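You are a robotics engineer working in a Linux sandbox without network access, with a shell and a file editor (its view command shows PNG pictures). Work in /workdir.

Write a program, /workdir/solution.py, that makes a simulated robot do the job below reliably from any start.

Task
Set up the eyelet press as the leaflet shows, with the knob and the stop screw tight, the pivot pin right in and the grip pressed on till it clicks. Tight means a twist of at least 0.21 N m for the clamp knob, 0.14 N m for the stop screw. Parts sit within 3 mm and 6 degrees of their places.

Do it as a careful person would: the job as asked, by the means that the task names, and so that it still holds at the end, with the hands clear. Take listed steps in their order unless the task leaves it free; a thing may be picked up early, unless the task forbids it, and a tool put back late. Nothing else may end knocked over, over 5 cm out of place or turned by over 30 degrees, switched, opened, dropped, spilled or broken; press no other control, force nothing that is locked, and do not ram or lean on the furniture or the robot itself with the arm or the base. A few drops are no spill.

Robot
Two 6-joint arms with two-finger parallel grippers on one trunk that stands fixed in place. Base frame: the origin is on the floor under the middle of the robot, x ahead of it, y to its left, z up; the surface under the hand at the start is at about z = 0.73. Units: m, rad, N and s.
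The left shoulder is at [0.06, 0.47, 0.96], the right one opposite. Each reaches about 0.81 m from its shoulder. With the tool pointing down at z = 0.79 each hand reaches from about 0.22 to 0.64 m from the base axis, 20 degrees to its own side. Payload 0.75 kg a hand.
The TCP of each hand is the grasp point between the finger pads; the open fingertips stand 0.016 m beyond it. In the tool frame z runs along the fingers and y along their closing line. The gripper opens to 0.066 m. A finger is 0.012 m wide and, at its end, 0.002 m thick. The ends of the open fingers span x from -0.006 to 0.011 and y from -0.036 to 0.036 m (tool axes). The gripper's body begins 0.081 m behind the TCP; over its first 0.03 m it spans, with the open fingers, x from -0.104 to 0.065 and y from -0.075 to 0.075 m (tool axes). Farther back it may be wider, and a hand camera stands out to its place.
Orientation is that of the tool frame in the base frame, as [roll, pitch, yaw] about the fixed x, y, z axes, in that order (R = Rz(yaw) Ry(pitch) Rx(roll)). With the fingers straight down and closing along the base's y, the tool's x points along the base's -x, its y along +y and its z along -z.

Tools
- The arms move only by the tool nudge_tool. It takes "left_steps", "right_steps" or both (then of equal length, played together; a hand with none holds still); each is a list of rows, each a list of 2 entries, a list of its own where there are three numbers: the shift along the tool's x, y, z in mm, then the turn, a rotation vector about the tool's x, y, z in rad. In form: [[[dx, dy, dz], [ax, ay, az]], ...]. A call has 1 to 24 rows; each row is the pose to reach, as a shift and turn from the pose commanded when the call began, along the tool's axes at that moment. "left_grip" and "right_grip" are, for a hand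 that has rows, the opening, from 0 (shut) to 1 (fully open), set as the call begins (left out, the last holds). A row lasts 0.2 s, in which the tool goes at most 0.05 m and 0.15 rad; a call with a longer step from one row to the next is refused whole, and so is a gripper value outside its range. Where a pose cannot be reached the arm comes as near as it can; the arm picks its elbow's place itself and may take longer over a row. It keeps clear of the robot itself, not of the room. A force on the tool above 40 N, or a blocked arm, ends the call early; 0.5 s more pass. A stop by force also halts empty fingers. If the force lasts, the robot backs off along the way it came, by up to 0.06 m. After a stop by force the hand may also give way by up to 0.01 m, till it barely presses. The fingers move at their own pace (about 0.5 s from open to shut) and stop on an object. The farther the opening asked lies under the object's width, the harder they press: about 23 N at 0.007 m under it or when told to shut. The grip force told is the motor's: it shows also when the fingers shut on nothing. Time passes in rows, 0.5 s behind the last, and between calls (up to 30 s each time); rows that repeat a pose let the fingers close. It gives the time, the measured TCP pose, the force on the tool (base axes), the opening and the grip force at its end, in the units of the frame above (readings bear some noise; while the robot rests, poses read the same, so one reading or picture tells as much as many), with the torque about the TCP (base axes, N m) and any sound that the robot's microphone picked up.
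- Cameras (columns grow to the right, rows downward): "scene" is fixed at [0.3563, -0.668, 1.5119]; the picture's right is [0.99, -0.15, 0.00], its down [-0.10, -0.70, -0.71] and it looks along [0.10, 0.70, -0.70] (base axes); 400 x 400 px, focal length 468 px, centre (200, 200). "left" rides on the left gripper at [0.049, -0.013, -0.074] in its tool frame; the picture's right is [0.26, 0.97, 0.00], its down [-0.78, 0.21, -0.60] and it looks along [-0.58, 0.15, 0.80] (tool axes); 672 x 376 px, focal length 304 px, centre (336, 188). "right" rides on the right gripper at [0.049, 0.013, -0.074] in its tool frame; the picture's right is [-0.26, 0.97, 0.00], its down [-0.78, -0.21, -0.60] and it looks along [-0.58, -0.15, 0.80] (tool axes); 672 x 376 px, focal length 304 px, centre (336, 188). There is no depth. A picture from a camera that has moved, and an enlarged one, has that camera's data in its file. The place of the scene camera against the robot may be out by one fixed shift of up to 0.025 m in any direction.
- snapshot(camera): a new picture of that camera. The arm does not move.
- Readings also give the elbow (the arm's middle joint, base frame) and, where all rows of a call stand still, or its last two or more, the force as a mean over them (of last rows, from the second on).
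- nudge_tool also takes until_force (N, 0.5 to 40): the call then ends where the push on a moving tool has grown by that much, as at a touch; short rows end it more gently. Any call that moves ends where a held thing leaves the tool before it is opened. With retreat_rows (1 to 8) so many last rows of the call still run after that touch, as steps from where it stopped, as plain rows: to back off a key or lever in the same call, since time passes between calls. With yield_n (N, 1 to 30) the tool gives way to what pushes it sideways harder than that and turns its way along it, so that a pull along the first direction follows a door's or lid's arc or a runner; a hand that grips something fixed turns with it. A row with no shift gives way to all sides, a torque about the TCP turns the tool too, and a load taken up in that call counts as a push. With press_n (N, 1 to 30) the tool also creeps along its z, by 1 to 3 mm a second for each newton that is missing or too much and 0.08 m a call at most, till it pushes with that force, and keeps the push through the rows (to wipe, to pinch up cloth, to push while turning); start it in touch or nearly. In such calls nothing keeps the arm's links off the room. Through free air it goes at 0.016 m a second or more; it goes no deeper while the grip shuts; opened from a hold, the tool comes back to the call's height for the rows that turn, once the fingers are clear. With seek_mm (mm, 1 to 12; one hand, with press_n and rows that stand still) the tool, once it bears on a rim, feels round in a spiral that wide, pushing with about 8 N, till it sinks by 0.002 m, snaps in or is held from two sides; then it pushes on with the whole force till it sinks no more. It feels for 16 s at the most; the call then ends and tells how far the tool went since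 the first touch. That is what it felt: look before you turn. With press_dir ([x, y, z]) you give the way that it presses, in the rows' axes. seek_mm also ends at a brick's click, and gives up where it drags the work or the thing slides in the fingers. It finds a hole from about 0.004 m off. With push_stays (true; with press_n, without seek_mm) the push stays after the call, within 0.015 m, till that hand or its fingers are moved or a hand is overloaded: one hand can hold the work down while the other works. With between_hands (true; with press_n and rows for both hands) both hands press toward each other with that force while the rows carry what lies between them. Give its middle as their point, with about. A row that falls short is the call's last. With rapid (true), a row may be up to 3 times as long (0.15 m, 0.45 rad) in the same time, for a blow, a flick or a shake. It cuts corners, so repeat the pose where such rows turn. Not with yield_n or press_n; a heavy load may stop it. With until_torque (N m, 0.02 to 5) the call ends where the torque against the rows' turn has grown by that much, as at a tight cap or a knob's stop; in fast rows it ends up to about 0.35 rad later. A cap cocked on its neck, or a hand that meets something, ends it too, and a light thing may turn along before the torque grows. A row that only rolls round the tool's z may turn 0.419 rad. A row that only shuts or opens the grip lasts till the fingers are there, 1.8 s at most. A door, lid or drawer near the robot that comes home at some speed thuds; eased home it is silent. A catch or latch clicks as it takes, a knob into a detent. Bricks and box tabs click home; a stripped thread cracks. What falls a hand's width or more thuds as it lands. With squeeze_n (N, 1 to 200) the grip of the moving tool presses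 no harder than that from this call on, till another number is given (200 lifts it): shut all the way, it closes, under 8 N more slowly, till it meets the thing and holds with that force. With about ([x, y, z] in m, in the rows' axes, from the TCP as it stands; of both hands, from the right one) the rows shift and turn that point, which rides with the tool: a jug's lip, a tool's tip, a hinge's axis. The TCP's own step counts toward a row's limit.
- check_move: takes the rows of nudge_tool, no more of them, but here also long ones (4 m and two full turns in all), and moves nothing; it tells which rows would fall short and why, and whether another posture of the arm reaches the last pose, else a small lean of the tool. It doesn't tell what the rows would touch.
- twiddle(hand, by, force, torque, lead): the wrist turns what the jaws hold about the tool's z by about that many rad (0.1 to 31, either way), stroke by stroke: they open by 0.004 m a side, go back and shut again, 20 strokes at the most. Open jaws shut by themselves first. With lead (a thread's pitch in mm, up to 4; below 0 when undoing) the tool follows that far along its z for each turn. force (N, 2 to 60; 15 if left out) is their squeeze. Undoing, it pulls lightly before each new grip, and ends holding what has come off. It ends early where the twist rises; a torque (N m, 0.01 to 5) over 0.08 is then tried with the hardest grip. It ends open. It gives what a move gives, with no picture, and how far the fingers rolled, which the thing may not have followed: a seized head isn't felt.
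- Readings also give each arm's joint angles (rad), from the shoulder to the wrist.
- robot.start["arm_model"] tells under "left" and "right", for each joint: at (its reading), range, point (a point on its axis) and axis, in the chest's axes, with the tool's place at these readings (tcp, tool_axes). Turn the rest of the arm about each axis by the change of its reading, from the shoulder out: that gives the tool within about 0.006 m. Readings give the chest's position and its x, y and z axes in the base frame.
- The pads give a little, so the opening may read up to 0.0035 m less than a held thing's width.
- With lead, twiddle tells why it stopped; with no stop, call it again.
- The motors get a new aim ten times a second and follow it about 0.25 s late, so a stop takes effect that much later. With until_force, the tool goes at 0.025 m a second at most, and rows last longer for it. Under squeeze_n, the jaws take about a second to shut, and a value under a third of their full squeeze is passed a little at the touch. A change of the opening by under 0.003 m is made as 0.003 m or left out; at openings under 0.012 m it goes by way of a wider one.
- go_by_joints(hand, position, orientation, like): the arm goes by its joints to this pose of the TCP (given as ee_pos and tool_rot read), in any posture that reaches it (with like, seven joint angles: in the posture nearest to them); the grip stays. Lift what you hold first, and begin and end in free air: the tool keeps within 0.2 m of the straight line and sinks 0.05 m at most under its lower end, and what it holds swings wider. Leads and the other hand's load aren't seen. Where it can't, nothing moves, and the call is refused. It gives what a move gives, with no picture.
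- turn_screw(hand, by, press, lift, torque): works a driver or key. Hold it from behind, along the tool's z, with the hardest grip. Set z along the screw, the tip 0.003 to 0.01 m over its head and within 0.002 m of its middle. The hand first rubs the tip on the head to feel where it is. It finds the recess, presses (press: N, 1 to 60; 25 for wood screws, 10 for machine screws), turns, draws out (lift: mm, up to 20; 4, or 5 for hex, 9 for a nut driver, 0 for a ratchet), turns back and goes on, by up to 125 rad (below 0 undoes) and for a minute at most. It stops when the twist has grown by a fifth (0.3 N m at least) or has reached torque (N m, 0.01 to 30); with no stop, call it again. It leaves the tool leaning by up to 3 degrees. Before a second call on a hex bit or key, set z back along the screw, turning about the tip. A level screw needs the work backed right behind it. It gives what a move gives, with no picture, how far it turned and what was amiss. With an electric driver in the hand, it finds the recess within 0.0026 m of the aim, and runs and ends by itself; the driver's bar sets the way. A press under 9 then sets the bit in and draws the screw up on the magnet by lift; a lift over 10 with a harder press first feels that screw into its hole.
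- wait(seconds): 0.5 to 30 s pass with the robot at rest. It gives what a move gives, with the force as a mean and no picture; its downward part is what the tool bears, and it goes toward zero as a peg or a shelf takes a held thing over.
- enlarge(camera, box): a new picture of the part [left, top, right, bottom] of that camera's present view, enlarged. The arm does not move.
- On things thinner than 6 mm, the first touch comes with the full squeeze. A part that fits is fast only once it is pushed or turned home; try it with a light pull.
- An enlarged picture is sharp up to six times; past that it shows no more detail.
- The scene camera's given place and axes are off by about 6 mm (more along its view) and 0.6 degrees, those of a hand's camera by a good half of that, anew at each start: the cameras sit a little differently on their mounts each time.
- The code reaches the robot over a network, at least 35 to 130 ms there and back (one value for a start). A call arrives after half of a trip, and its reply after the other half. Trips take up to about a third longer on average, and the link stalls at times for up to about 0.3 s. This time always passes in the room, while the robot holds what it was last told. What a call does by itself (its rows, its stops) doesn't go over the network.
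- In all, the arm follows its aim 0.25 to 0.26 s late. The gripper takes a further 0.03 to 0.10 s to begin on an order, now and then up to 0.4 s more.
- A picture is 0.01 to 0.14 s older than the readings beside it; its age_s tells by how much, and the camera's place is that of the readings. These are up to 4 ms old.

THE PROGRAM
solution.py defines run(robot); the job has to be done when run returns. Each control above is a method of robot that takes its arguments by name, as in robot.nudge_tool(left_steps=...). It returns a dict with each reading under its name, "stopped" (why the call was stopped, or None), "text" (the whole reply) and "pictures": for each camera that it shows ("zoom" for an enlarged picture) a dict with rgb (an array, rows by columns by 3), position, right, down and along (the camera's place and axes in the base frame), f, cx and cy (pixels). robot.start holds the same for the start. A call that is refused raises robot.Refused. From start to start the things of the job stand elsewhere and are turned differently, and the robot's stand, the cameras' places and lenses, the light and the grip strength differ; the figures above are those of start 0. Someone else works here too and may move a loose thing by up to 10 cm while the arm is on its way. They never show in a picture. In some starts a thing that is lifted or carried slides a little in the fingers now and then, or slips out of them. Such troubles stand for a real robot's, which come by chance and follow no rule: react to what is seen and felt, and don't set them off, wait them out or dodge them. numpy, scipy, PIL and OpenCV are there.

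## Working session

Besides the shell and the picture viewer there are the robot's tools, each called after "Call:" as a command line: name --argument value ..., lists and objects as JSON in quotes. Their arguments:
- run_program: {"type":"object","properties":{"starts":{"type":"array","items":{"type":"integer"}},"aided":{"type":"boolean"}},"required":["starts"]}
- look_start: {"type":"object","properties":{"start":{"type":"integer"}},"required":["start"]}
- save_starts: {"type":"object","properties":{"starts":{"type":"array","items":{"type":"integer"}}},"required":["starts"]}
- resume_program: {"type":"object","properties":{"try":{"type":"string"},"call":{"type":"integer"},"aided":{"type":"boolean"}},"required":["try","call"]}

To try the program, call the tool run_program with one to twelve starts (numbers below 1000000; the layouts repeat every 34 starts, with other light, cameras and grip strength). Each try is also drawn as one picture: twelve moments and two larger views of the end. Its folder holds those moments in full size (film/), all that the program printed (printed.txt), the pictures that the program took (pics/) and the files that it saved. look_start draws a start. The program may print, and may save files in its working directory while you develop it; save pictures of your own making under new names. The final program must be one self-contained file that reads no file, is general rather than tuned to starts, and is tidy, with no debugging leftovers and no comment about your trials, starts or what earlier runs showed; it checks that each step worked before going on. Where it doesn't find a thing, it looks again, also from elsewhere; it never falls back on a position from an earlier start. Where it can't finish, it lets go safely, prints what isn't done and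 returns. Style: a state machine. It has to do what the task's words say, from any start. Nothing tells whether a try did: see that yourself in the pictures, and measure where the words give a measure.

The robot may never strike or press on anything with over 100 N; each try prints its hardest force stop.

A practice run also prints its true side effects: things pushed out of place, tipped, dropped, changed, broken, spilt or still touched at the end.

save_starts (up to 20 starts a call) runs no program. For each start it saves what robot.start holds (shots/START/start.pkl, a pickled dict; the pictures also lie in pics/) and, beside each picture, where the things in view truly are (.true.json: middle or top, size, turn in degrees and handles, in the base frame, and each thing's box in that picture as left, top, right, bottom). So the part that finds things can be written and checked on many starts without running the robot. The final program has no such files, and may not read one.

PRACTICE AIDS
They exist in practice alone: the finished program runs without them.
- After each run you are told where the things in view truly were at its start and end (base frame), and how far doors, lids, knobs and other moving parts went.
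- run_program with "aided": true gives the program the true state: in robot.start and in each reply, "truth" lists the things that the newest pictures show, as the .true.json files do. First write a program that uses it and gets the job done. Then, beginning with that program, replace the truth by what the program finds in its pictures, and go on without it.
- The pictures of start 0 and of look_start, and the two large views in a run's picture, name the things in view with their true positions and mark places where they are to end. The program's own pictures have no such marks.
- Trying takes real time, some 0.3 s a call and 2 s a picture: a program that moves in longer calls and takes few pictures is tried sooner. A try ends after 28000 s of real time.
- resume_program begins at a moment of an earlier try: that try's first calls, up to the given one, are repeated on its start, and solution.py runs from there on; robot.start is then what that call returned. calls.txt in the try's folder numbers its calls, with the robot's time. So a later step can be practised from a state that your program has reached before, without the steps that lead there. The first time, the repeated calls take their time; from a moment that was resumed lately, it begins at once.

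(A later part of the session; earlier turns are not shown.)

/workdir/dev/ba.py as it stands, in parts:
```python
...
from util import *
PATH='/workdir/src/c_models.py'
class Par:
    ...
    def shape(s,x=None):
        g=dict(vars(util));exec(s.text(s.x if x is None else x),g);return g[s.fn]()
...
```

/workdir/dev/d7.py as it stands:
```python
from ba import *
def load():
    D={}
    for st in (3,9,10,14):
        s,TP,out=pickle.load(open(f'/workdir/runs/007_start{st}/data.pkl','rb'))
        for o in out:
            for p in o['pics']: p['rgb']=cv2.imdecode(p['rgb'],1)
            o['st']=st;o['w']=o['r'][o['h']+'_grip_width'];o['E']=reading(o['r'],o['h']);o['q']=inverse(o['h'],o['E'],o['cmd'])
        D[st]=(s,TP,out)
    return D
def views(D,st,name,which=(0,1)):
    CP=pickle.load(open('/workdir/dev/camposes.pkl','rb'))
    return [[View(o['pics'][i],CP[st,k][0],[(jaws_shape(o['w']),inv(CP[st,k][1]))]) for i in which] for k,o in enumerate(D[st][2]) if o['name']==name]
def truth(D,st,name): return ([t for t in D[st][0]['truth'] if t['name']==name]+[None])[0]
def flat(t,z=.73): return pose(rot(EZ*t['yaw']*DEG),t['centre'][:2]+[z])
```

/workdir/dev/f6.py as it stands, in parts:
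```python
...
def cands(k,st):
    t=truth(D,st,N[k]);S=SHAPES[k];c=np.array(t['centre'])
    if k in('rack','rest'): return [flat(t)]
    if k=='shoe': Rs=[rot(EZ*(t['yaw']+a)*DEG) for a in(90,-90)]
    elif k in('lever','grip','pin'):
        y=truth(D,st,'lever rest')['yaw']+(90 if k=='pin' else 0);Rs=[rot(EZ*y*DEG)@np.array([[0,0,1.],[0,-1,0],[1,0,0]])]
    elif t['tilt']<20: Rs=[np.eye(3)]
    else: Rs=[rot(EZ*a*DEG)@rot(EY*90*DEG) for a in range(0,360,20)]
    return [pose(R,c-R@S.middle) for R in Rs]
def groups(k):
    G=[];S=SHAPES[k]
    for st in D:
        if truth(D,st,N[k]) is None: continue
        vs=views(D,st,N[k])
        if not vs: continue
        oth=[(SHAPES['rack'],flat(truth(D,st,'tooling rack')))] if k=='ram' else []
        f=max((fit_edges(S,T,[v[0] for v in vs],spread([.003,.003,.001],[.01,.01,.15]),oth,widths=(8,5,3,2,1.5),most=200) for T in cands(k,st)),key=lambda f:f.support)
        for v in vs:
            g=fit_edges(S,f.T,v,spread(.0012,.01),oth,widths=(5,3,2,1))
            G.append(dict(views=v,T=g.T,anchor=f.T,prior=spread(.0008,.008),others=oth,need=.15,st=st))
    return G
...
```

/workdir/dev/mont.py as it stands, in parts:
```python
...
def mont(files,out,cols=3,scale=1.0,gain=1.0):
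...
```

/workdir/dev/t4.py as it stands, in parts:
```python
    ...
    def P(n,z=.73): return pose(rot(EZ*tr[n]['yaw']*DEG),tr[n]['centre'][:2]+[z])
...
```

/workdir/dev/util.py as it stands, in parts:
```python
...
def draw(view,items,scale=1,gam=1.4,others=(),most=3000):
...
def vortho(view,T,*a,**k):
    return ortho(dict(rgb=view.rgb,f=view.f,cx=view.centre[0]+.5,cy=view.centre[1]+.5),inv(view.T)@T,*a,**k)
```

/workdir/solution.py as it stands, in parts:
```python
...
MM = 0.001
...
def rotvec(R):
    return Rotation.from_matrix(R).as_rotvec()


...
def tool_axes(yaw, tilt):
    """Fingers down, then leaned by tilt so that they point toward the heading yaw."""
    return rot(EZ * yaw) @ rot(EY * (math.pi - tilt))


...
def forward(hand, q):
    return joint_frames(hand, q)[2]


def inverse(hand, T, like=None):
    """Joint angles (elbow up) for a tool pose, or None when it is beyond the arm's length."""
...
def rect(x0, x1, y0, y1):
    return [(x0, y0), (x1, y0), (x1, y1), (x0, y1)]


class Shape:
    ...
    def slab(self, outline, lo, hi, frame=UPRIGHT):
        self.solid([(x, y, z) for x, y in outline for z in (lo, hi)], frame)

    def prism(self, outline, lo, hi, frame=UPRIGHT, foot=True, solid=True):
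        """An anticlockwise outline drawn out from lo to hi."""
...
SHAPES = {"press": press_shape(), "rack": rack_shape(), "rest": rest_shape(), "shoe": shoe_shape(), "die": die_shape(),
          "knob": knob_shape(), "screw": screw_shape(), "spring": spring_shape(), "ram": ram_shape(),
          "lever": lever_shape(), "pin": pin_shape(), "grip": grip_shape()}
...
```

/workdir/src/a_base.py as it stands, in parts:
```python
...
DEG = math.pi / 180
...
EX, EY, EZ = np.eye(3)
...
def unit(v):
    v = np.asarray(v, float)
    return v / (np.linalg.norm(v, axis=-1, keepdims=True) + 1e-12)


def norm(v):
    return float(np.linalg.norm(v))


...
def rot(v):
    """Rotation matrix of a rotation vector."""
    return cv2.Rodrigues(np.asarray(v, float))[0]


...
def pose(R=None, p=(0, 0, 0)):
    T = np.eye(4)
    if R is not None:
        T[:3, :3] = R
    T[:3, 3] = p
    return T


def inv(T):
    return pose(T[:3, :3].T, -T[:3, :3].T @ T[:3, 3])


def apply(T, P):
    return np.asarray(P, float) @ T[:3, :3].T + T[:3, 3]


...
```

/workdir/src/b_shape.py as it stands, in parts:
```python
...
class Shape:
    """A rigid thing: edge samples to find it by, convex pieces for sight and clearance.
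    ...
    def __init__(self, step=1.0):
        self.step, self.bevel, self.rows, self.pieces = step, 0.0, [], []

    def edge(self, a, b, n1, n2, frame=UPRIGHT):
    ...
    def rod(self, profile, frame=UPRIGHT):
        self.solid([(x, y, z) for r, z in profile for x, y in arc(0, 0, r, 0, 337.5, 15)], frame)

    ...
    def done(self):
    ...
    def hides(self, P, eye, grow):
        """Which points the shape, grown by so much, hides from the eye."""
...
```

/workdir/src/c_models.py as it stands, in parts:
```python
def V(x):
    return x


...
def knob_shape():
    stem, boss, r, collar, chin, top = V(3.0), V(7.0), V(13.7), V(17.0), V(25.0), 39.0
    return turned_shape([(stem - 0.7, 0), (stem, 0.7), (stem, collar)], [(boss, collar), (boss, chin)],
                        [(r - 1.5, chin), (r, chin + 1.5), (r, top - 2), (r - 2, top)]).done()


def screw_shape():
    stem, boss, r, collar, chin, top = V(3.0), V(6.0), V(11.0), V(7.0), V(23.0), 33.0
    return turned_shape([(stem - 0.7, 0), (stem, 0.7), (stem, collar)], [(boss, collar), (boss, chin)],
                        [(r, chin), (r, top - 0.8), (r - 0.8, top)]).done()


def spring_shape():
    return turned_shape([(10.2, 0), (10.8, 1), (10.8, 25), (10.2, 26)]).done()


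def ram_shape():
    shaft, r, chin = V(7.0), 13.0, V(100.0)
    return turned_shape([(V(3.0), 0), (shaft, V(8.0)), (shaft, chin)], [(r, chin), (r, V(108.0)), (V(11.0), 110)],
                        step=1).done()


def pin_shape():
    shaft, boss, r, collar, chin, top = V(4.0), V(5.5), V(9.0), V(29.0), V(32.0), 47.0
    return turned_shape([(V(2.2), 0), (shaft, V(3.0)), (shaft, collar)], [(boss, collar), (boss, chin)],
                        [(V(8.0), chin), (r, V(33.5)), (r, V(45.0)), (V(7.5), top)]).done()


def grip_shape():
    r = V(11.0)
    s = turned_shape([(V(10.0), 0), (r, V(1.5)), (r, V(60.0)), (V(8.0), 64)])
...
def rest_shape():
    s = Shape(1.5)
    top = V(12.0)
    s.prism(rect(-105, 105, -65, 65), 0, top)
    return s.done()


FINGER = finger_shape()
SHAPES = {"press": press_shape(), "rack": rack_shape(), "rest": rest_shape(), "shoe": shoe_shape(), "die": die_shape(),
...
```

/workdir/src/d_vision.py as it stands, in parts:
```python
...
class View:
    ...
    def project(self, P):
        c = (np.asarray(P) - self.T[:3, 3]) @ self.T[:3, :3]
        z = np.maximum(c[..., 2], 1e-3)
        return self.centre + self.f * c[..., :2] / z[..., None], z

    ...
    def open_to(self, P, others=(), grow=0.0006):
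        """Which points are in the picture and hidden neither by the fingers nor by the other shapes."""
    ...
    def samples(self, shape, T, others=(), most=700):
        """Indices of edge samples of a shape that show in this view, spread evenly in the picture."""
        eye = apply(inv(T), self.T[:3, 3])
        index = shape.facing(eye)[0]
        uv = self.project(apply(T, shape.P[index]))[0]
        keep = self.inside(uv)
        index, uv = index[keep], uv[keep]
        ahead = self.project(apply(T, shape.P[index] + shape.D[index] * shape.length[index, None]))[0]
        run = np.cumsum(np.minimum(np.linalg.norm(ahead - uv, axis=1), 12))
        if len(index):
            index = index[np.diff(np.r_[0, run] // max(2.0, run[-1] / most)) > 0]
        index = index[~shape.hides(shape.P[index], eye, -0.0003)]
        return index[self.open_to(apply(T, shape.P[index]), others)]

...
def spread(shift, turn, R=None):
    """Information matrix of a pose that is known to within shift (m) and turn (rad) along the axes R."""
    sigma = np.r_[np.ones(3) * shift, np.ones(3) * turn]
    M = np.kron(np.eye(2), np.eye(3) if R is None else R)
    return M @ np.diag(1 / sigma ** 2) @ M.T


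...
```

View /workdir/pics/m.png

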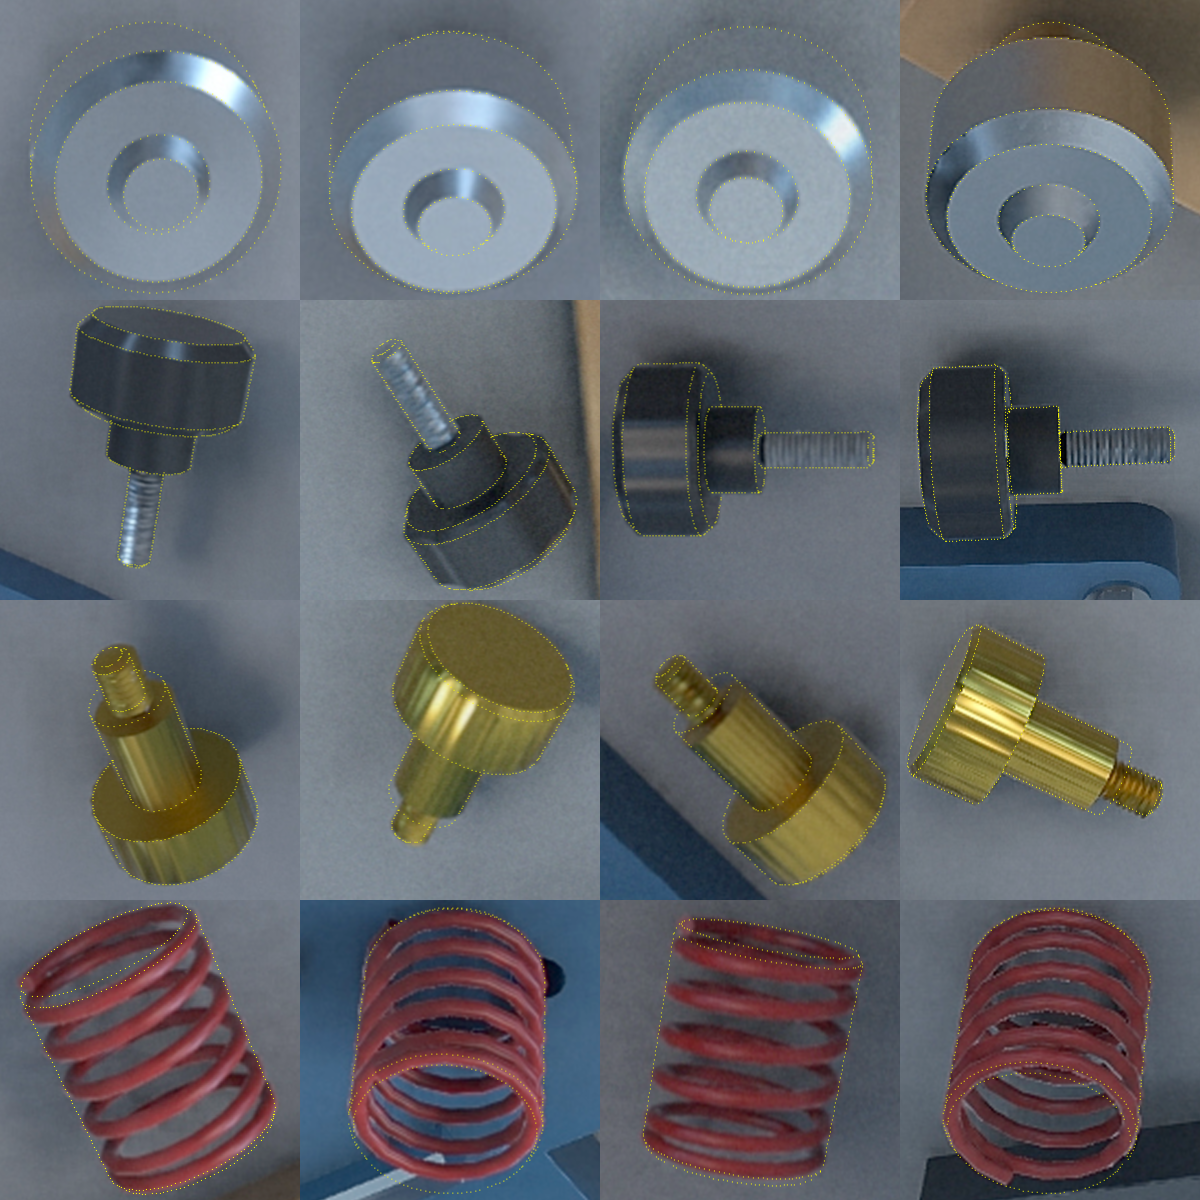

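```bash
cd /workdir && python3 - <<'E'
p='src/c_models.py';s=open(p).read()
s=s.replace("V(3.0), V(6.0), V(11.0), V(7.0), V(23.0), 33.0","V(2.7), V(5.3), V(10.8), V(9.0), V(23.0), 33.0").replace("[(r, chin), (r, top - 0.8), (r - 0.8, top)]","[(r, chin), (r, top)]")
s=s.replace("[(r - 1.5, chin), (r, chin + 1.5), (r, top - 2), (r - 2, top)]","[(V(12.5), chin), (r, V(27.0)), (r, V(37.0)), (V(11.7), top)]")
a=s.index('def spring_shape');b=s.index('def ram_shape')
s=s[:a]+'''def spring_shape():
    s = Shape(2.0)
    coil, wire, turns, closed, rise, half = V(9.6), V(1.1), V(3.0), V(2.2), V(10.2), V(11.9)
    t = np.linspace(-turns, turns, 217)
    z = 13 + np.interp(t, (-turns, -closed, closed, turns), (-half, -rise, rise, half))
    out = np.c_[np.cos(2 * math.pi * t), np.sin(2 * math.pi * t), 0 * t]
    for a in np.arange(12) * 30 * DEG:
        line = out * (coil + wire * math.cos(a)) + np.outer(z + wire * math.sin(a), EZ)
        for i in range(len(t) - 1):
            faces = [unit(out[i] + out[i + 1]) * math.cos(b) + EZ * math.sin(b) for b in (a - 15 * DEG, a + 15 * DEG)]
            s.edge(line[i], line[i + 1], *faces)
    s.rod([(10.75, 0), (10.75, 26)])
    s.done().sharp[:] = False
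    s.opaque = False
    return s


'''+s[b:]
open(p,'w').write(s)
p='src/b_shape.py';s=open(p).read()
s=s.replace("self.step, self.bevel, self.rows, self.pieces = step, 0.0, [], []","self.step, self.bevel, self.opaque, self.rows, self.pieces = step, 0.0, True, [], []")
open(p,'w').write(s)
p='src/d_vision.py';s=open(p).read()
s=s.replace("        index = index[~shape.hides(shape.P[index], eye, -0.0003)]\n","        if shape.opaque:\n            index = index[~shape.hides(shape.P[index], eye, -0.0003)]\n")
open(p,'w').write(s)
p='dev/f6.py';s=open(p).read()
s=s.replace("    return [pose(R,c-R@S.middle)","    if k=='spring': Rs=[R@rot(EZ*a*45*DEG) for R in Rs[:9] for a in range(8)]\n    return [pose(R,c-R@S.middle)")
s=s.replace("spread([.003,.003,.001],[.01,.01,.15])","(spread([.003,.003,.001],[.01,.01,.15]) if k!='spring' else spread(.003,[.1,.1,1],T[:3,:3]))").replace("prior=spread(.0008,.008)","prior=spread(.0008,[.008,.008,.3 if k=='spring' else .008],f.T[:3,:3])")
open(p,'w').write(s)
E
rm pics/m*.png; python3 dev/f6.py s die knob screw;  time python3 dev/f6.py n spring pin grip ram
```

```text
die_shape 0 9 support 0.713 rms 0.64
die_shape 7 9 support 0.743 rms 0.48
6.0>6.14 9.0>9.32 21.0>20.82 19.0>18.61 9.0>9.01 4.2>4.46 3.0>3.17 24.0>23.17
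knob_shape 0 12 support 0.553 rms 0.98
knob_shape 7 12 support 0.657 rms 0.78
3.0>2.73 7.0>6.75 13.7>13.61 17.0>17.92 25.0>25.98 12.5>12.26 27.0>26.89 37.0>37.08 11.7>11.45
screw_shape 0 12 support 0.737 rms 0.77
screw_shape 7 12 support 0.744 rms 0.76
2.7>2.52 5.3>5.26 10.8>10.63 9.0>9.09 23.0>23.08
spring_shape 0 12 support 0.601 rms 1.04
spring_shape 7 12 support 0.625 rms 0.99
9.6>9.77 1.1>0.98 3.0>3.00 2.2>1.99 10.2>9.86 11.9>11.70
pin_shape 0 12 support 0.264 rms 1.20
pin_shape 7 12 support 0.276 rms 1.17
4.0>3.99 5.5>4.78 9.0>9.26 29.0>29.22 32.0>31.89 2.2>1.56 3.0>2.38 8.0>7.95 33.5>33.37 45.0>44.63 7.5>6.79
grip_shape 0 12 support 0.657 rms 0.87
grip_shape 7 12 support 0.734 rms 0.66
11.0>10.67 10.0>9.33 1.5>0.86 60.0>60.08 8.0>7.13 5.3>6.06
ram_shape 0 12 support 0.704 rms 0.79
ram_shape 7 12 support 0.773 rms 0.59
7.0>6.94 100.0>99.97 3.0>3.00 8.0>7.94 108.0>108.27 11.0>11.48
real	0m28.239s
user	0m27.997s
sys	0m0.251s
```

View /workdir/pics/m.png

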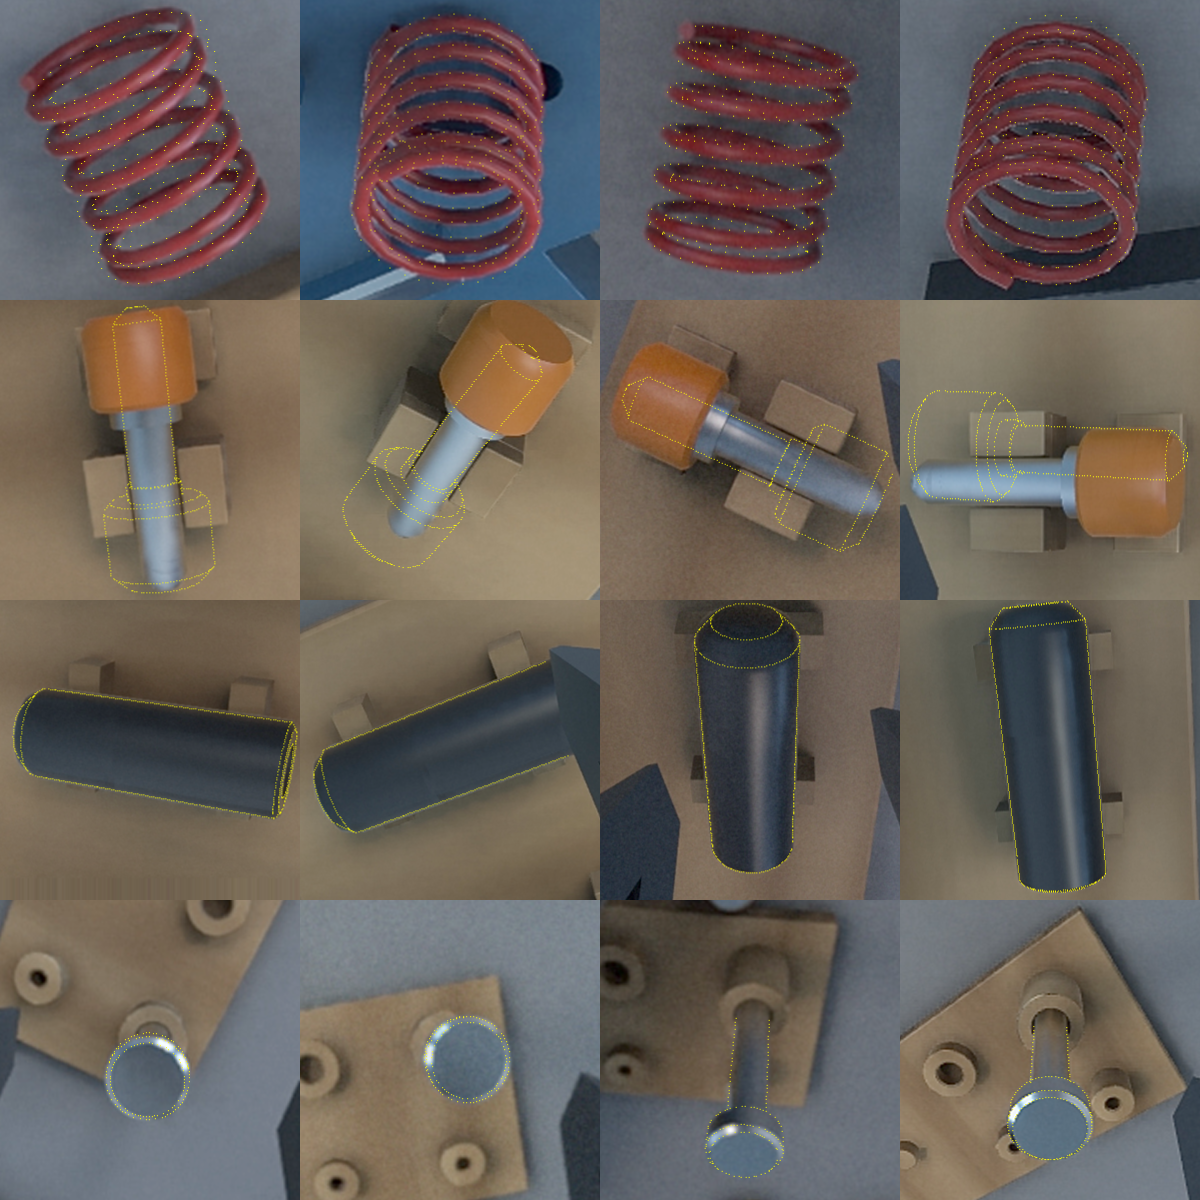

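```bash
cd /workdir && sed -i "s/(90 if k=='pin' else 0)/(-90 if k=='pin' else 0)/; s/for a in range(8)\]/for a in np.arange(0,8,.5)]/" dev/f6.py && python3 dev/f6.py s grip ram >/dev/null; sed -i 's/V(9.6), V(1.1), V(3.0), V(2.2), V(10.2), V(11.9)/V(9.8), V(1.0), V(3.0), V(2.0), V(9.8), V(11.9)/; s/s = Shape(2.0)/s = Shape(0.8)/' src/c_models.py; python3 dev/f6.py n spring; sed -i 's/np.sin(2 \* math.pi \* t), 0/-np.sin(2 * math.pi * t), 0/' src/c_models.py;  python3 dev/f6.py n spring;  sed -i 's/-np.sin(2 \* math.pi \* t), 0/np.sin(2 * math.pi * t), 0/' src/c_models.py; rm pics/m*.png; python3 dev/f6.py n spring pin lever shoe
```

```text
spring_shape 0 12 support 0.662 rms 0.92
spring_shape 7 12 support 0.669 rms 0.90
9.8>9.82 1.0>0.92 3.0>3.01 2.0>1.98 9.8>9.84 11.9>12.05
spring_shape 0 12 support 0.585 rms 1.08
spring_shape 7 12 support 0.594 rms 1.06
9.8>9.78 1.0>1.14 3.0>2.96 2.0>2.03 9.8>10.09 11.9>11.67
spring_shape 0 12 support 0.662 rms 0.92
spring_shape 7 12 support 0.669 rms 0.90
9.8>9.82 1.0>0.92 3.0>3.01 2.0>1.98 9.8>9.84 11.9>12.05
pin_shape 0 12 support 0.641 rms 0.80
pin_shape 7 12 support 0.700 rms 0.71
4.0>3.89 5.5>6.03 9.0>8.90 29.0>28.96 32.0>32.03 2.2>1.65 3.0>1.98 8.0>7.64 33.5>32.52 45.0>45.20 7.5>7.36
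lever_shape 0 12 support 0.777 rms 0.58
lever_shape 7 12 support 0.812 rms 0.55
8.0>7.64 6.0>6.05 135.0>138.18 5.0>4.72 175.0>174.63 172.0>172.45 3.5>2.11 4.2>4.68
shoe_shape 0 12 support 0.763 rms 0.65
shoe_shape 7 12 support 0.802 rms 0.50
15.0>14.88 20.5>19.93 3.0>2.82 10.0>9.53 6.3>6.38 3.7>3.63 -60.0>-60.02
```

View /workdir/pics/m.png

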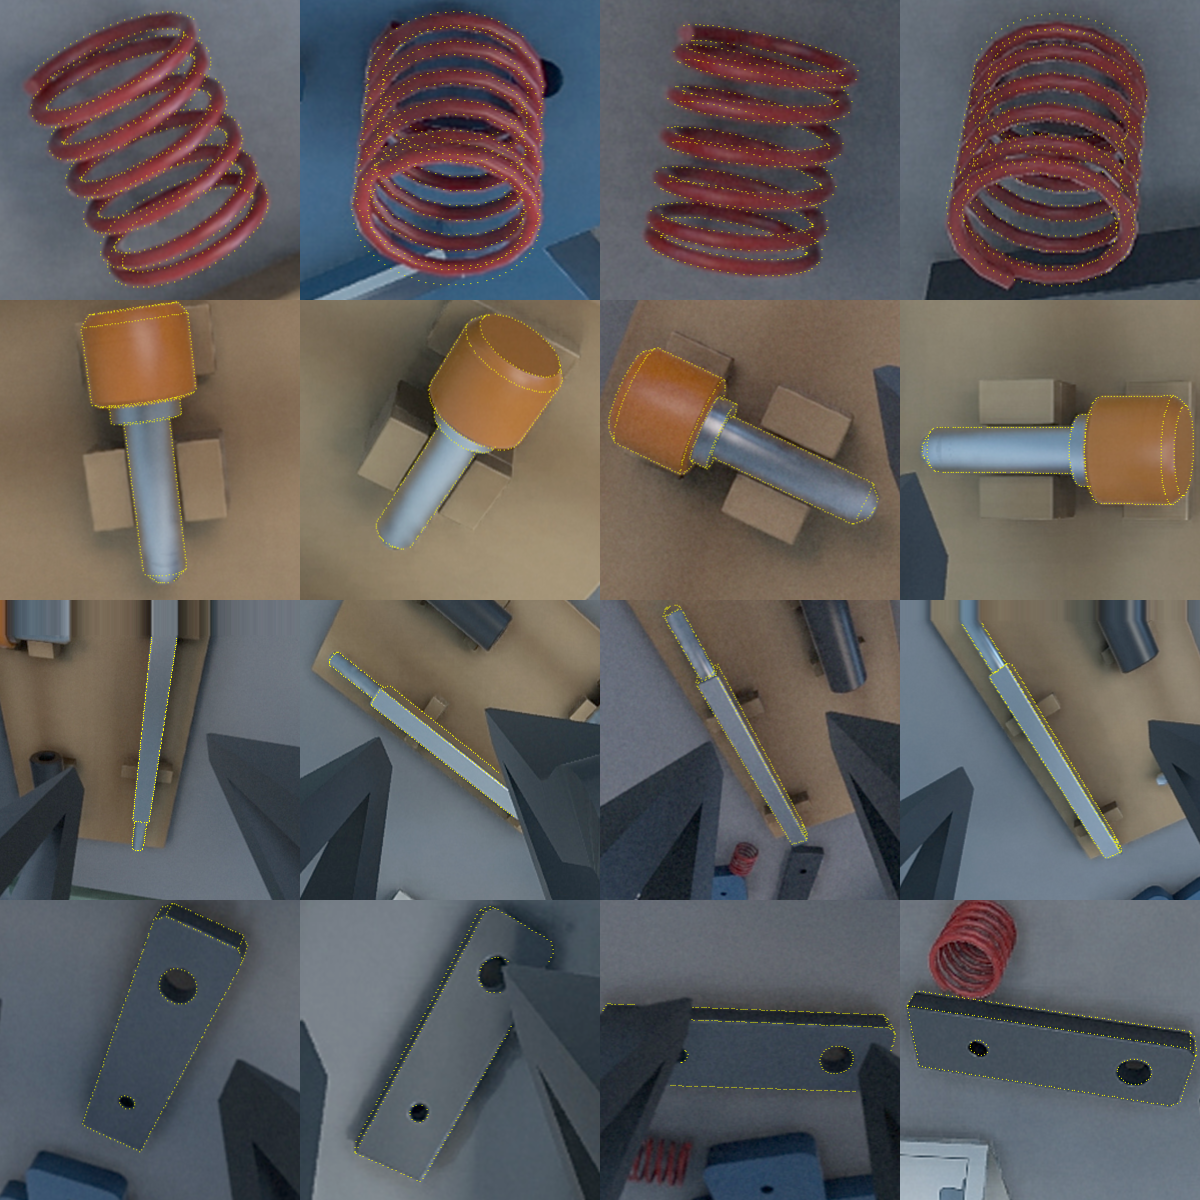

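```bash
cd /workdir && python3 dev/f6.py s spring pin lever shoe rack | tail -3; cat > dev/v11.py <<'E'
from f6 import *
G=groups('lever');ims=[];c=[]
R={g['st']:g['anchor'] for g in groups('rest')}
for k in ('lever','pin','grip'):
    for st,T in {g['st']:g['anchor'] for g in groups(k)}.items():
        X=inv(R[st])@T;print(k,st,X[:3,3]*1000,X[:3,2]*100)
for st,T in {g['st']:g['anchor'] for g in G}.items():
    for n in ('press lever','lever rest','pivot pin','lever grip'):
        for vv in views(D,st,n):
          for v in vv:
            e=apply(inv(T),v.T[:3,3])
            if v.open_to(apply(T,np.array([[0,0,-.015],[0,0,.02]]))).all(): c.append((abs(unit(e)[1])**2*v.f/norm(e),v,T,np.sign(e[1]),st))
c.sort(key=lambda x:-x[0])
for _,v,T,s,st in c[:3]: ims.append(vortho(v,T,(0,6*s,0),EZ,EX,(-20,30),(20,-20),8))
for _,v,T,s,st in c[:3]:
    sc=8/(v.f/v.project(T[:3,3])[1]/1000);ims.append(cv2.getRectSubPix(draw(v,[(SHAPES['lever'],T)],sc),(400,320),tuple(v.project(T[:3,3])[0]*sc)))
mont(ims,'pics/m.png',3)
E
rm pics/m*.png; python3 dev/v11.py
```

```text
rack_shape 0 16 support 0.604 rms 0.86
rack_shape 7 16 support 0.705 rms 0.59
12.0>10.86 -27.0>-28.07 63.0>62.83 14.0>14.62 8.0>8.34 44.0>42.64 -27.0>-28.03 1.0>0.42 14.0>13.50 6.8>6.49 21.0>20.59 28.0>28.20 1.0>0.38 11.0>10.45 3.7>3.40 20.0>20.56 28.0>28.22 63.0>62.63 11.0>10.52 3.7>3.29 32.0>30.59 0.0>0.04 -60.0>-59.90 7.5>7.07 20.0>19.51
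lever 3 [-85.61  40.48  31.88] [100.    -0.47  -0.46]
lever 9 [-86.83  39.06  33.89] [100.     0.34   0.9 ]
lever 10 [-85.89  39.41  32.92] [100.     0.35   0.05]
lever 14 [-85.85  38.07  35.13] [100.     0.52   0.48]
pin 3 [-59.47 -10.3   25.2 ] [  -0.88 -100.     -0.09]
pin 9 [-60.8  -10.16  25.64] [  0.86 -99.99  -0.82]
pin 10 [-59.43  -9.64  25.71] [  -0.78 -100.      0.05]
pin 14 [-59.11 -11.21  26.89] [   0.4  -100.     -0.45]
grip 3 [ 12.88 -29.54  29.33] [100.     0.04   0.16]
grip 9 [ 13.51 -30.3   30.47] [100.     0.34   0.48]
grip 10 [ 12.59 -29.76  29.33] [100.     0.02  -0.17]
grip 14 [ 13.46 -30.53  29.94] [100.     0.38  -0.53]
```

View /workdir/pics/m.png

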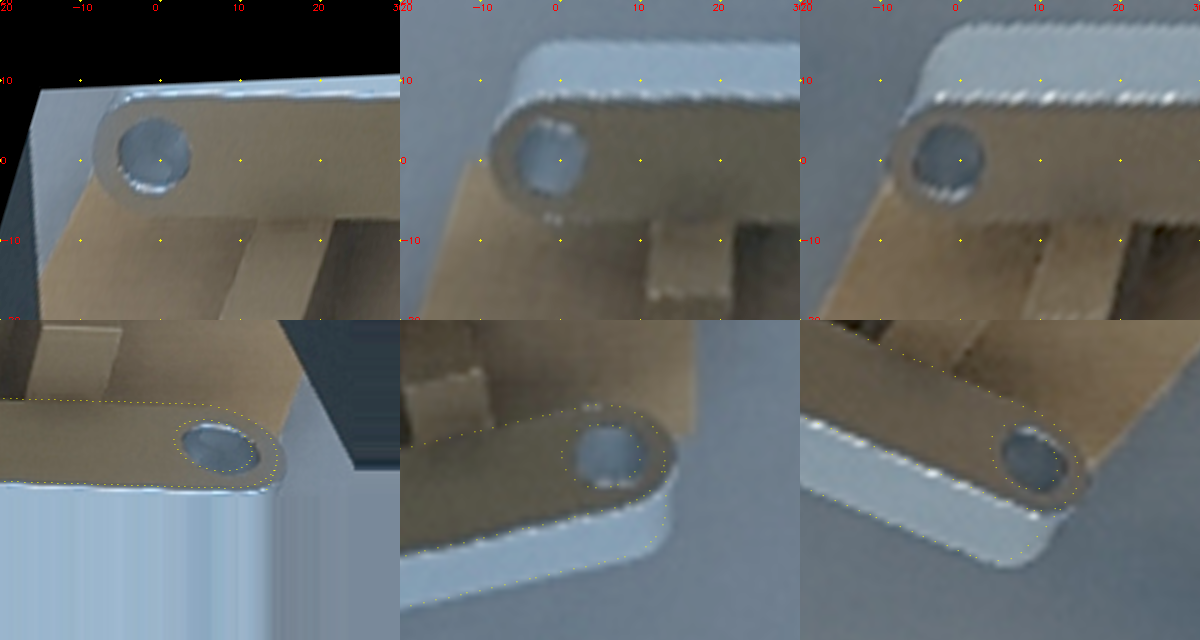

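```bash
cd /workdir
python3 - <<'E'
p='/workdir/src/c_models.py';s=open(p).read()
s=s.replace('''    s.prism(rect(-105, 105, -65, 65), 0, top)
''','''    s.prism(rect(-105, 105, -65, 65), 0, top)
    for block in ((-75, -65, 22, 58, 24), (18, 30, 22, 58, 24), (-74, -46, -35, -19, 25), (-74, -46, -58, -44, 21),
                  (20, 30, -49, -11, 25), (58, 68, -49, -11, 25)):
        s.slab(rect(*block[:4]), top, block[4])
''')
open(p,'w').write(s)
E
cat > dev/t5.py <<'E'
import time, os, pickle
def run(robot):
    h='right';q0=inverse(h,pose(tool_axes(.6,.6),(.40,-.05,1.0)));cmd=[q0];log=[]
    def goj(q):
        T=forward(h,q);cmd[0]=q
        return robot.go_by_joints(hand=h,position=list(T[:3,3]),orientation=list(Rotation.from_matrix(T[:3,:3]).as_euler('xyz')))
    T=forward('left',np.array([-0.5,-0.5,2.0,0,1.6,0]));robot.go_by_joints(hand='left',position=list(T[:3,3]),orientation=list(Rotation.from_matrix(T[:3,:3]).as_euler('xyz')))
    def Q(r): return np.delete(r[h+'_joint angles'],2)
    def go(qs,tag):
        C=inv(forward(h,cmd[0]));rows=[[list((C@forward(h,q))[:3,3]*1000),list(rotvec((C@forward(h,q))[:3,:3]))] for q in qs]
        r=robot.nudge_tool(**{h+'_steps':rows});cmd[0]=qs[-1];log.append((tag,cmd[0],Q(r),r));return r
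    r=goj(q0);print(r['text'][-300:],r['time_s'])
    go([q0-.05]*3,'x')
    for k in range(16): go([cmd[0]-.001]*2,'A')
    for k in range(50): go([cmd[0]+.001]*2,'A')
    rng=np.random.default_rng(0);band=np.array([4,17,10,6,6,6])*MM
    for tag,amp,hold in(('B1',2.5,1),('B2',1.6,2)):
        for k in range(14):
            c=q0+rng.uniform(-.004,.004,6);n=22//hold
            go([c+band*amp*(1-.75*i/n)*(-1)**i for i in range(n) for _ in range(hold)]+[c,c],tag)
    for tag,n in (('C1',2),('C2',14)):
      for k in range(14):
        c=q0+rng.uniform(-.004,.004,6);a=c-2*band-.01
        go([a]*4+list(np.linspace(a,c,n))+[c]*3,tag)
    for k in range(6):
        c=cmd[0]+.002;t=log[-1][3]['time_s'];r=goj(c);log.append(('G',c,Q(r),r));print(r['time_s']-t,end=' ')
    pickle.dump((q0,log),open('log.pkl','wb'))
E
cat src/*.py dev/t5.py > solution.py
```

```text
(no output)
```

Call:
run_program --starts '[3,9]' --aided true

```text
start 3: the program crashed; ended at 4 s after 3 calls; force stops 0; side effects: none; picture: runs/008_start3/film.png
truly, at the start (base frame, m): die shoe middle [0.293, 0.047, 0.735], turned 74.0 degrees; eyelet die middle [0.379, 0.384, 0.742], turned -167.0 degrees; return spring middle [0.451, 0.213, 0.74], turned -2.0 degrees; press ram middle [0.56, 0.315, 0.797], turned -92.0 degrees; press lever middle [0.333, -0.15, 0.762], turned 144.0 degrees; pivot pin middle [0.26, -0.093, 0.755], turned -91.0 degrees; clamp knob middle [0.501, 0.147, 0.744], turned -78.0 degrees; stop screw middle [0.42, 0.174, 0.741], turned 53.0 degrees; lever grip middle [0.262, -0.198, 0.759], turned -91.0 degrees; lever rest middle [0.293, -0.154, 0.742], turned -91.0 degrees; tooling rack middle [0.497, 0.29, 0.752], turned -92.0 degrees
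truly, at the end (base frame, m): die shoe middle [0.293, 0.047, 0.735], turned 74.0 degrees; eyelet die middle [0.379, 0.384, 0.742], turned -167.0 degrees; return spring middle [0.451, 0.213, 0.74], turned -2.0 degrees; press ram middle [0.56, 0.315, 0.797], turned -92.0 degrees; press lever middle [0.333, -0.15, 0.762], turned 144.0 degrees; pivot pin middle [0.26, -0.093, 0.755], turned -91.0 degrees; clamp knob middle [0.501, 0.147, 0.744], turned -78.0 degrees; stop screw middle [0.42, 0.174, 0.741], turned 53.0 degrees; lever grip middle [0.262, -0.198, 0.759], turned -91.0 degrees; lever rest middle [0.293, -0.154, 0.742], turned -91.0 degrees; rewind button middle [0.44, 0.554, 0.747], turned -94.0 degrees; small parts board middle [0.472, 0.577, 0.741], turned -94.0 degrees; brake ring middle [0.498, 0.55, 0.751], turned -94.0 degrees; spring drum middle [0.501, 0.603, 0.746], turned -94.0 degrees; eyelet press leaflet middle [0.744, 0.138, 0.863], turned -105.0 degrees; tooling rack middle [0.497, 0.29, 0.752], turned -92.0 degrees
1.3]
right_torque: [-0.23, 0.26, -0.12]
right_grip_width: 0.066
right_finger_force: 0.1
right_joint angles: [0.962, 0.326, 0.0, 1.511, -0.279, 0.808, 0.506]
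right_elbow: [0.1468, -0.3451, 1.2249]
chest position: [0.0001, 0.0001, 0.9599]
chest axes: [[1.0, 0.0, 0.0], [0.0, 1.0, 0.0], [0.0, 0.0, 1.0]] 4.0
Traceback (most recent call last):
  File "solution.py", line 846, in run
    go([q0-.05]*3,'x')
    ~~^^^^^^^^^^^^^^^^
  File "solution.py", line 844, in go
    r=robot.nudge_tool(**{h+'_steps':rows});cmd[0]=qs[-1];log.append((tag,cmd[0],Q(r),r));return r
Refused: row 1 steps farther than a row can; nothing moved

start 9: the program crashed; ended at 4 s after 3 calls; force stops 0; side effects: none; picture: runs/008_start9/film.png
truly, at the start (base frame, m): die shoe middle [0.238, 0.01, 0.735], turned 156.0 degrees; eyelet die middle [0.466, 0.291, 0.742], turned -6.0 degrees; return spring middle [0.336, -0.07, 0.757], turned -78.0 degrees; press ram middle [0.345, 0.283, 0.797], turned -76.0 degrees; press lever middle [0.431, -0.247, 0.762], turned 149.0 degrees; pivot pin middle [0.353, -0.197, 0.755], turned -86.0 degrees; clamp knob middle [0.356, 0.179, 0.744], turned -144.0 degrees; stop screw middle [0.333, 0.086, 0.741], turned -108.0 degrees; lever grip middle [0.364, -0.301, 0.759], turned -86.0 degrees; lever rest middle [0.391, -0.254, 0.742], turned -86.0 degrees; tooling rack middle [0.291, 0.241, 0.752], turned -76.0 degrees
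truly, at the end (base frame, m): die shoe middle [0.238, 0.01, 0.735], turned 156.0 degrees; eyelet die middle [0.466, 0.291, 0.742], turned -6.0 degrees; return spring middle [0.336, -0.07, 0.757], turned -78.0 degrees; press ram middle [0.345, 0.283, 0.797], turned -76.0 degrees; press lever middle [0.431, -0.247, 0.762], turned 149.0 degrees; pivot pin middle [0.353, -0.197, 0.755], turned -86.0 degrees; clamp knob middle [0.356, 0.179, 0.744], turned -144.0 degrees; stop screw middle [0.333, 0.086, 0.741], turned -108.0 degrees; lever grip middle [0.364, -0.301, 0.759], turned -86.0 degrees; eyelet press leaflet middle [0.669, 0.016, 0.863], turned -90.0 degrees; lever rest middle [0.391, -0.254, 0.742], turned -86.0 degrees; button spring middle [0.319, 0.534, 0.745], turned -89.0 degrees; rewind button middle [0.32, 0.481, 0.747], turned -89.0 degrees; spring drum middle [0.377, 0.536, 0.746], turned -89.0 degrees; small parts board middle [0.349, 0.507, 0.741], turned -89.0 degrees; brake ring middle [0.378, 0.483, 0.751], turned -89.0 degrees
1.2, 2.6]
right_torque: [-0.22, 0.27, -0.13]
right_grip_width: 0.0659
right_finger_force: 0.0
right_joint angles: [0.962, 0.288, 0.0, 1.513, -0.276, 0.81, 0.508]
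right_elbow: [0.1409, -0.353, 1.2309]
chest position: [-0.0, 0.0001, 0.96]
chest axes: [[1.0, 0.0, 0.0], [0.0, 1.0, 0.0], [0.0, 0.0, 1.0]] 4.3
Traceback (most recent call last):
  File "solution.py", line 846, in run
    go([q0-.05]*3,'x')
    ~~^^^^^^^^^^^^^^^^
  File "solution.py", line 844, in go
    r=robot.nudge_tool(**{h+'_steps':rows});cmd[0]=qs[-1];log.append((tag,cmd[0],Q(r),r));return r
Refused: row 1 steps farther than a row can; nothing moved
```

```bash
cd /workdir && sed -i "s/go(\[q0-.05\]\*3,'x')/go([q0-.025,q0-.05,q0-.05],'x')/; s/;print(r\['text'\]\[-300:\],r\['time_s'\])//; s/('B1',2.5,1)/('B1',1.6,1)/; s/('B2',1.6,2)/('B2',1.4,2)/" dev/t5.py; cat src/*.py dev/t5.py > solution.py
```

```text
(no output)
```

Call:
run_program --starts '[3,9]' --aided true

```text
start 3: the program ran to its end; ended at 328 s after 131 calls; force stops 0; side effects: none; picture: runs/009_start3/film.png
truly, at the start (base frame, m): die shoe middle [0.293, 0.047, 0.735], turned 74.0 degrees; eyelet die middle [0.379, 0.384, 0.742], turned -167.0 degrees; return spring middle [0.451, 0.213, 0.74], turned -2.0 degrees; press ram middle [0.56, 0.315, 0.797], turned -92.0 degrees; press lever middle [0.333, -0.15, 0.762], turned 144.0 degrees; pivot pin middle [0.26, -0.093, 0.755], turned -91.0 degrees; clamp knob middle [0.501, 0.147, 0.744], turned -78.0 degrees; stop screw middle [0.42, 0.174, 0.741], turned 53.0 degrees; lever grip middle [0.262, -0.198, 0.759], turned -91.0 degrees; lever rest middle [0.293, -0.154, 0.742], turned -91.0 degrees; tooling rack middle [0.497, 0.29, 0.752], turned -92.0 degrees
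truly, at the end (base frame, m): die shoe middle [0.293, 0.047, 0.735], turned 74.0 degrees; eyelet die middle [0.379, 0.384, 0.742], turned -167.0 degrees; return spring middle [0.451, 0.213, 0.74], turned -2.0 degrees; press ram middle [0.56, 0.315, 0.797], turned -92.0 degrees; press lever middle [0.333, -0.15, 0.762], turned 144.0 degrees; pivot pin middle [0.26, -0.093, 0.755], turned -91.0 degrees; clamp knob middle [0.501, 0.147, 0.744], turned -78.0 degrees; stop screw middle [0.42, 0.174, 0.741], turned 53.0 degrees; lever grip middle [0.262, -0.198, 0.759], turned -91.0 degrees; lever rest middle [0.293, -0.154, 0.742], turned -91.0 degrees; rewind button middle [0.44, 0.554, 0.747], turned -94.0 degrees; small parts board middle [0.472, 0.577, 0.741], turned -94.0 degrees; brake ring middle [0.498, 0.55, 0.751], turned -94.0 degrees; spring drum middle [0.501, 0.603, 0.746], turned -94.0 degrees; eyelet press leaflet middle [0.744, 0.138, 0.863], turned -105.0 degrees; tooling rack middle [0.497, 0.29, 0.752], turned -92.0 degrees
0.8000000000000114 0.8000000000000114 0.8000000000000114 0.7999999999999545 0.8000000000000114 0.8000000000000114

start 9: the program ran to its end; ended at 327 s after 131 calls; force stops 0; side effects: none; picture: runs/009_start9/film.png
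truly, at the start (base frame, m): die shoe middle [0.238, 0.01, 0.735], turned 156.0 degrees; eyelet die middle [0.466, 0.291, 0.742], turned -6.0 degrees; return spring middle [0.336, -0.07, 0.757], turned -78.0 degrees; press ram middle [0.345, 0.283, 0.797], turned -76.0 degrees; press lever middle [0.431, -0.247, 0.762], turned 149.0 degrees; pivot pin middle [0.353, -0.197, 0.755], turned -86.0 degrees; clamp knob middle [0.356, 0.179, 0.744], turned -144.0 degrees; stop screw middle [0.333, 0.086, 0.741], turned -108.0 degrees; lever grip middle [0.364, -0.301, 0.759], turned -86.0 degrees; lever rest middle [0.391, -0.254, 0.742], turned -86.0 degrees; tooling rack middle [0.291, 0.241, 0.752], turned -76.0 degrees
truly, at the end (base frame, m): die shoe middle [0.238, 0.01, 0.735], turned 156.0 degrees; eyelet die middle [0.466, 0.291, 0.742], turned -6.0 degrees; return spring middle [0.336, -0.07, 0.757], turned -78.0 degrees; press ram middle [0.345, 0.283, 0.797], turned -76.0 degrees; press lever middle [0.431, -0.247, 0.762], turned 149.0 degrees; pivot pin middle [0.353, -0.197, 0.755], turned -86.0 degrees; clamp knob middle [0.356, 0.179, 0.744], turned -144.0 degrees; stop screw middle [0.333, 0.086, 0.741], turned -108.0 degrees; lever grip middle [0.364, -0.301, 0.759], turned -86.0 degrees; lever rest middle [0.391, -0.254, 0.742], turned -86.0 degrees; eyelet press leaflet middle [0.669, 0.016, 0.863], turned -90.0 degrees; button spring middle [0.319, 0.534, 0.745], turned -89.0 degrees; rewind button middle [0.32, 0.481, 0.747], turned -89.0 degrees; spring drum middle [0.377, 0.536, 0.746], turned -89.0 degrees; small parts board middle [0.349, 0.507, 0.741], turned -89.0 degrees; brake ring middle [0.378, 0.483, 0.751], turned -89.0 degrees
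0.8000000000000114 0.8000000000000114 0.7999999999999545 0.8000000000000114 0.8000000000000114 0.8000000000000114
```

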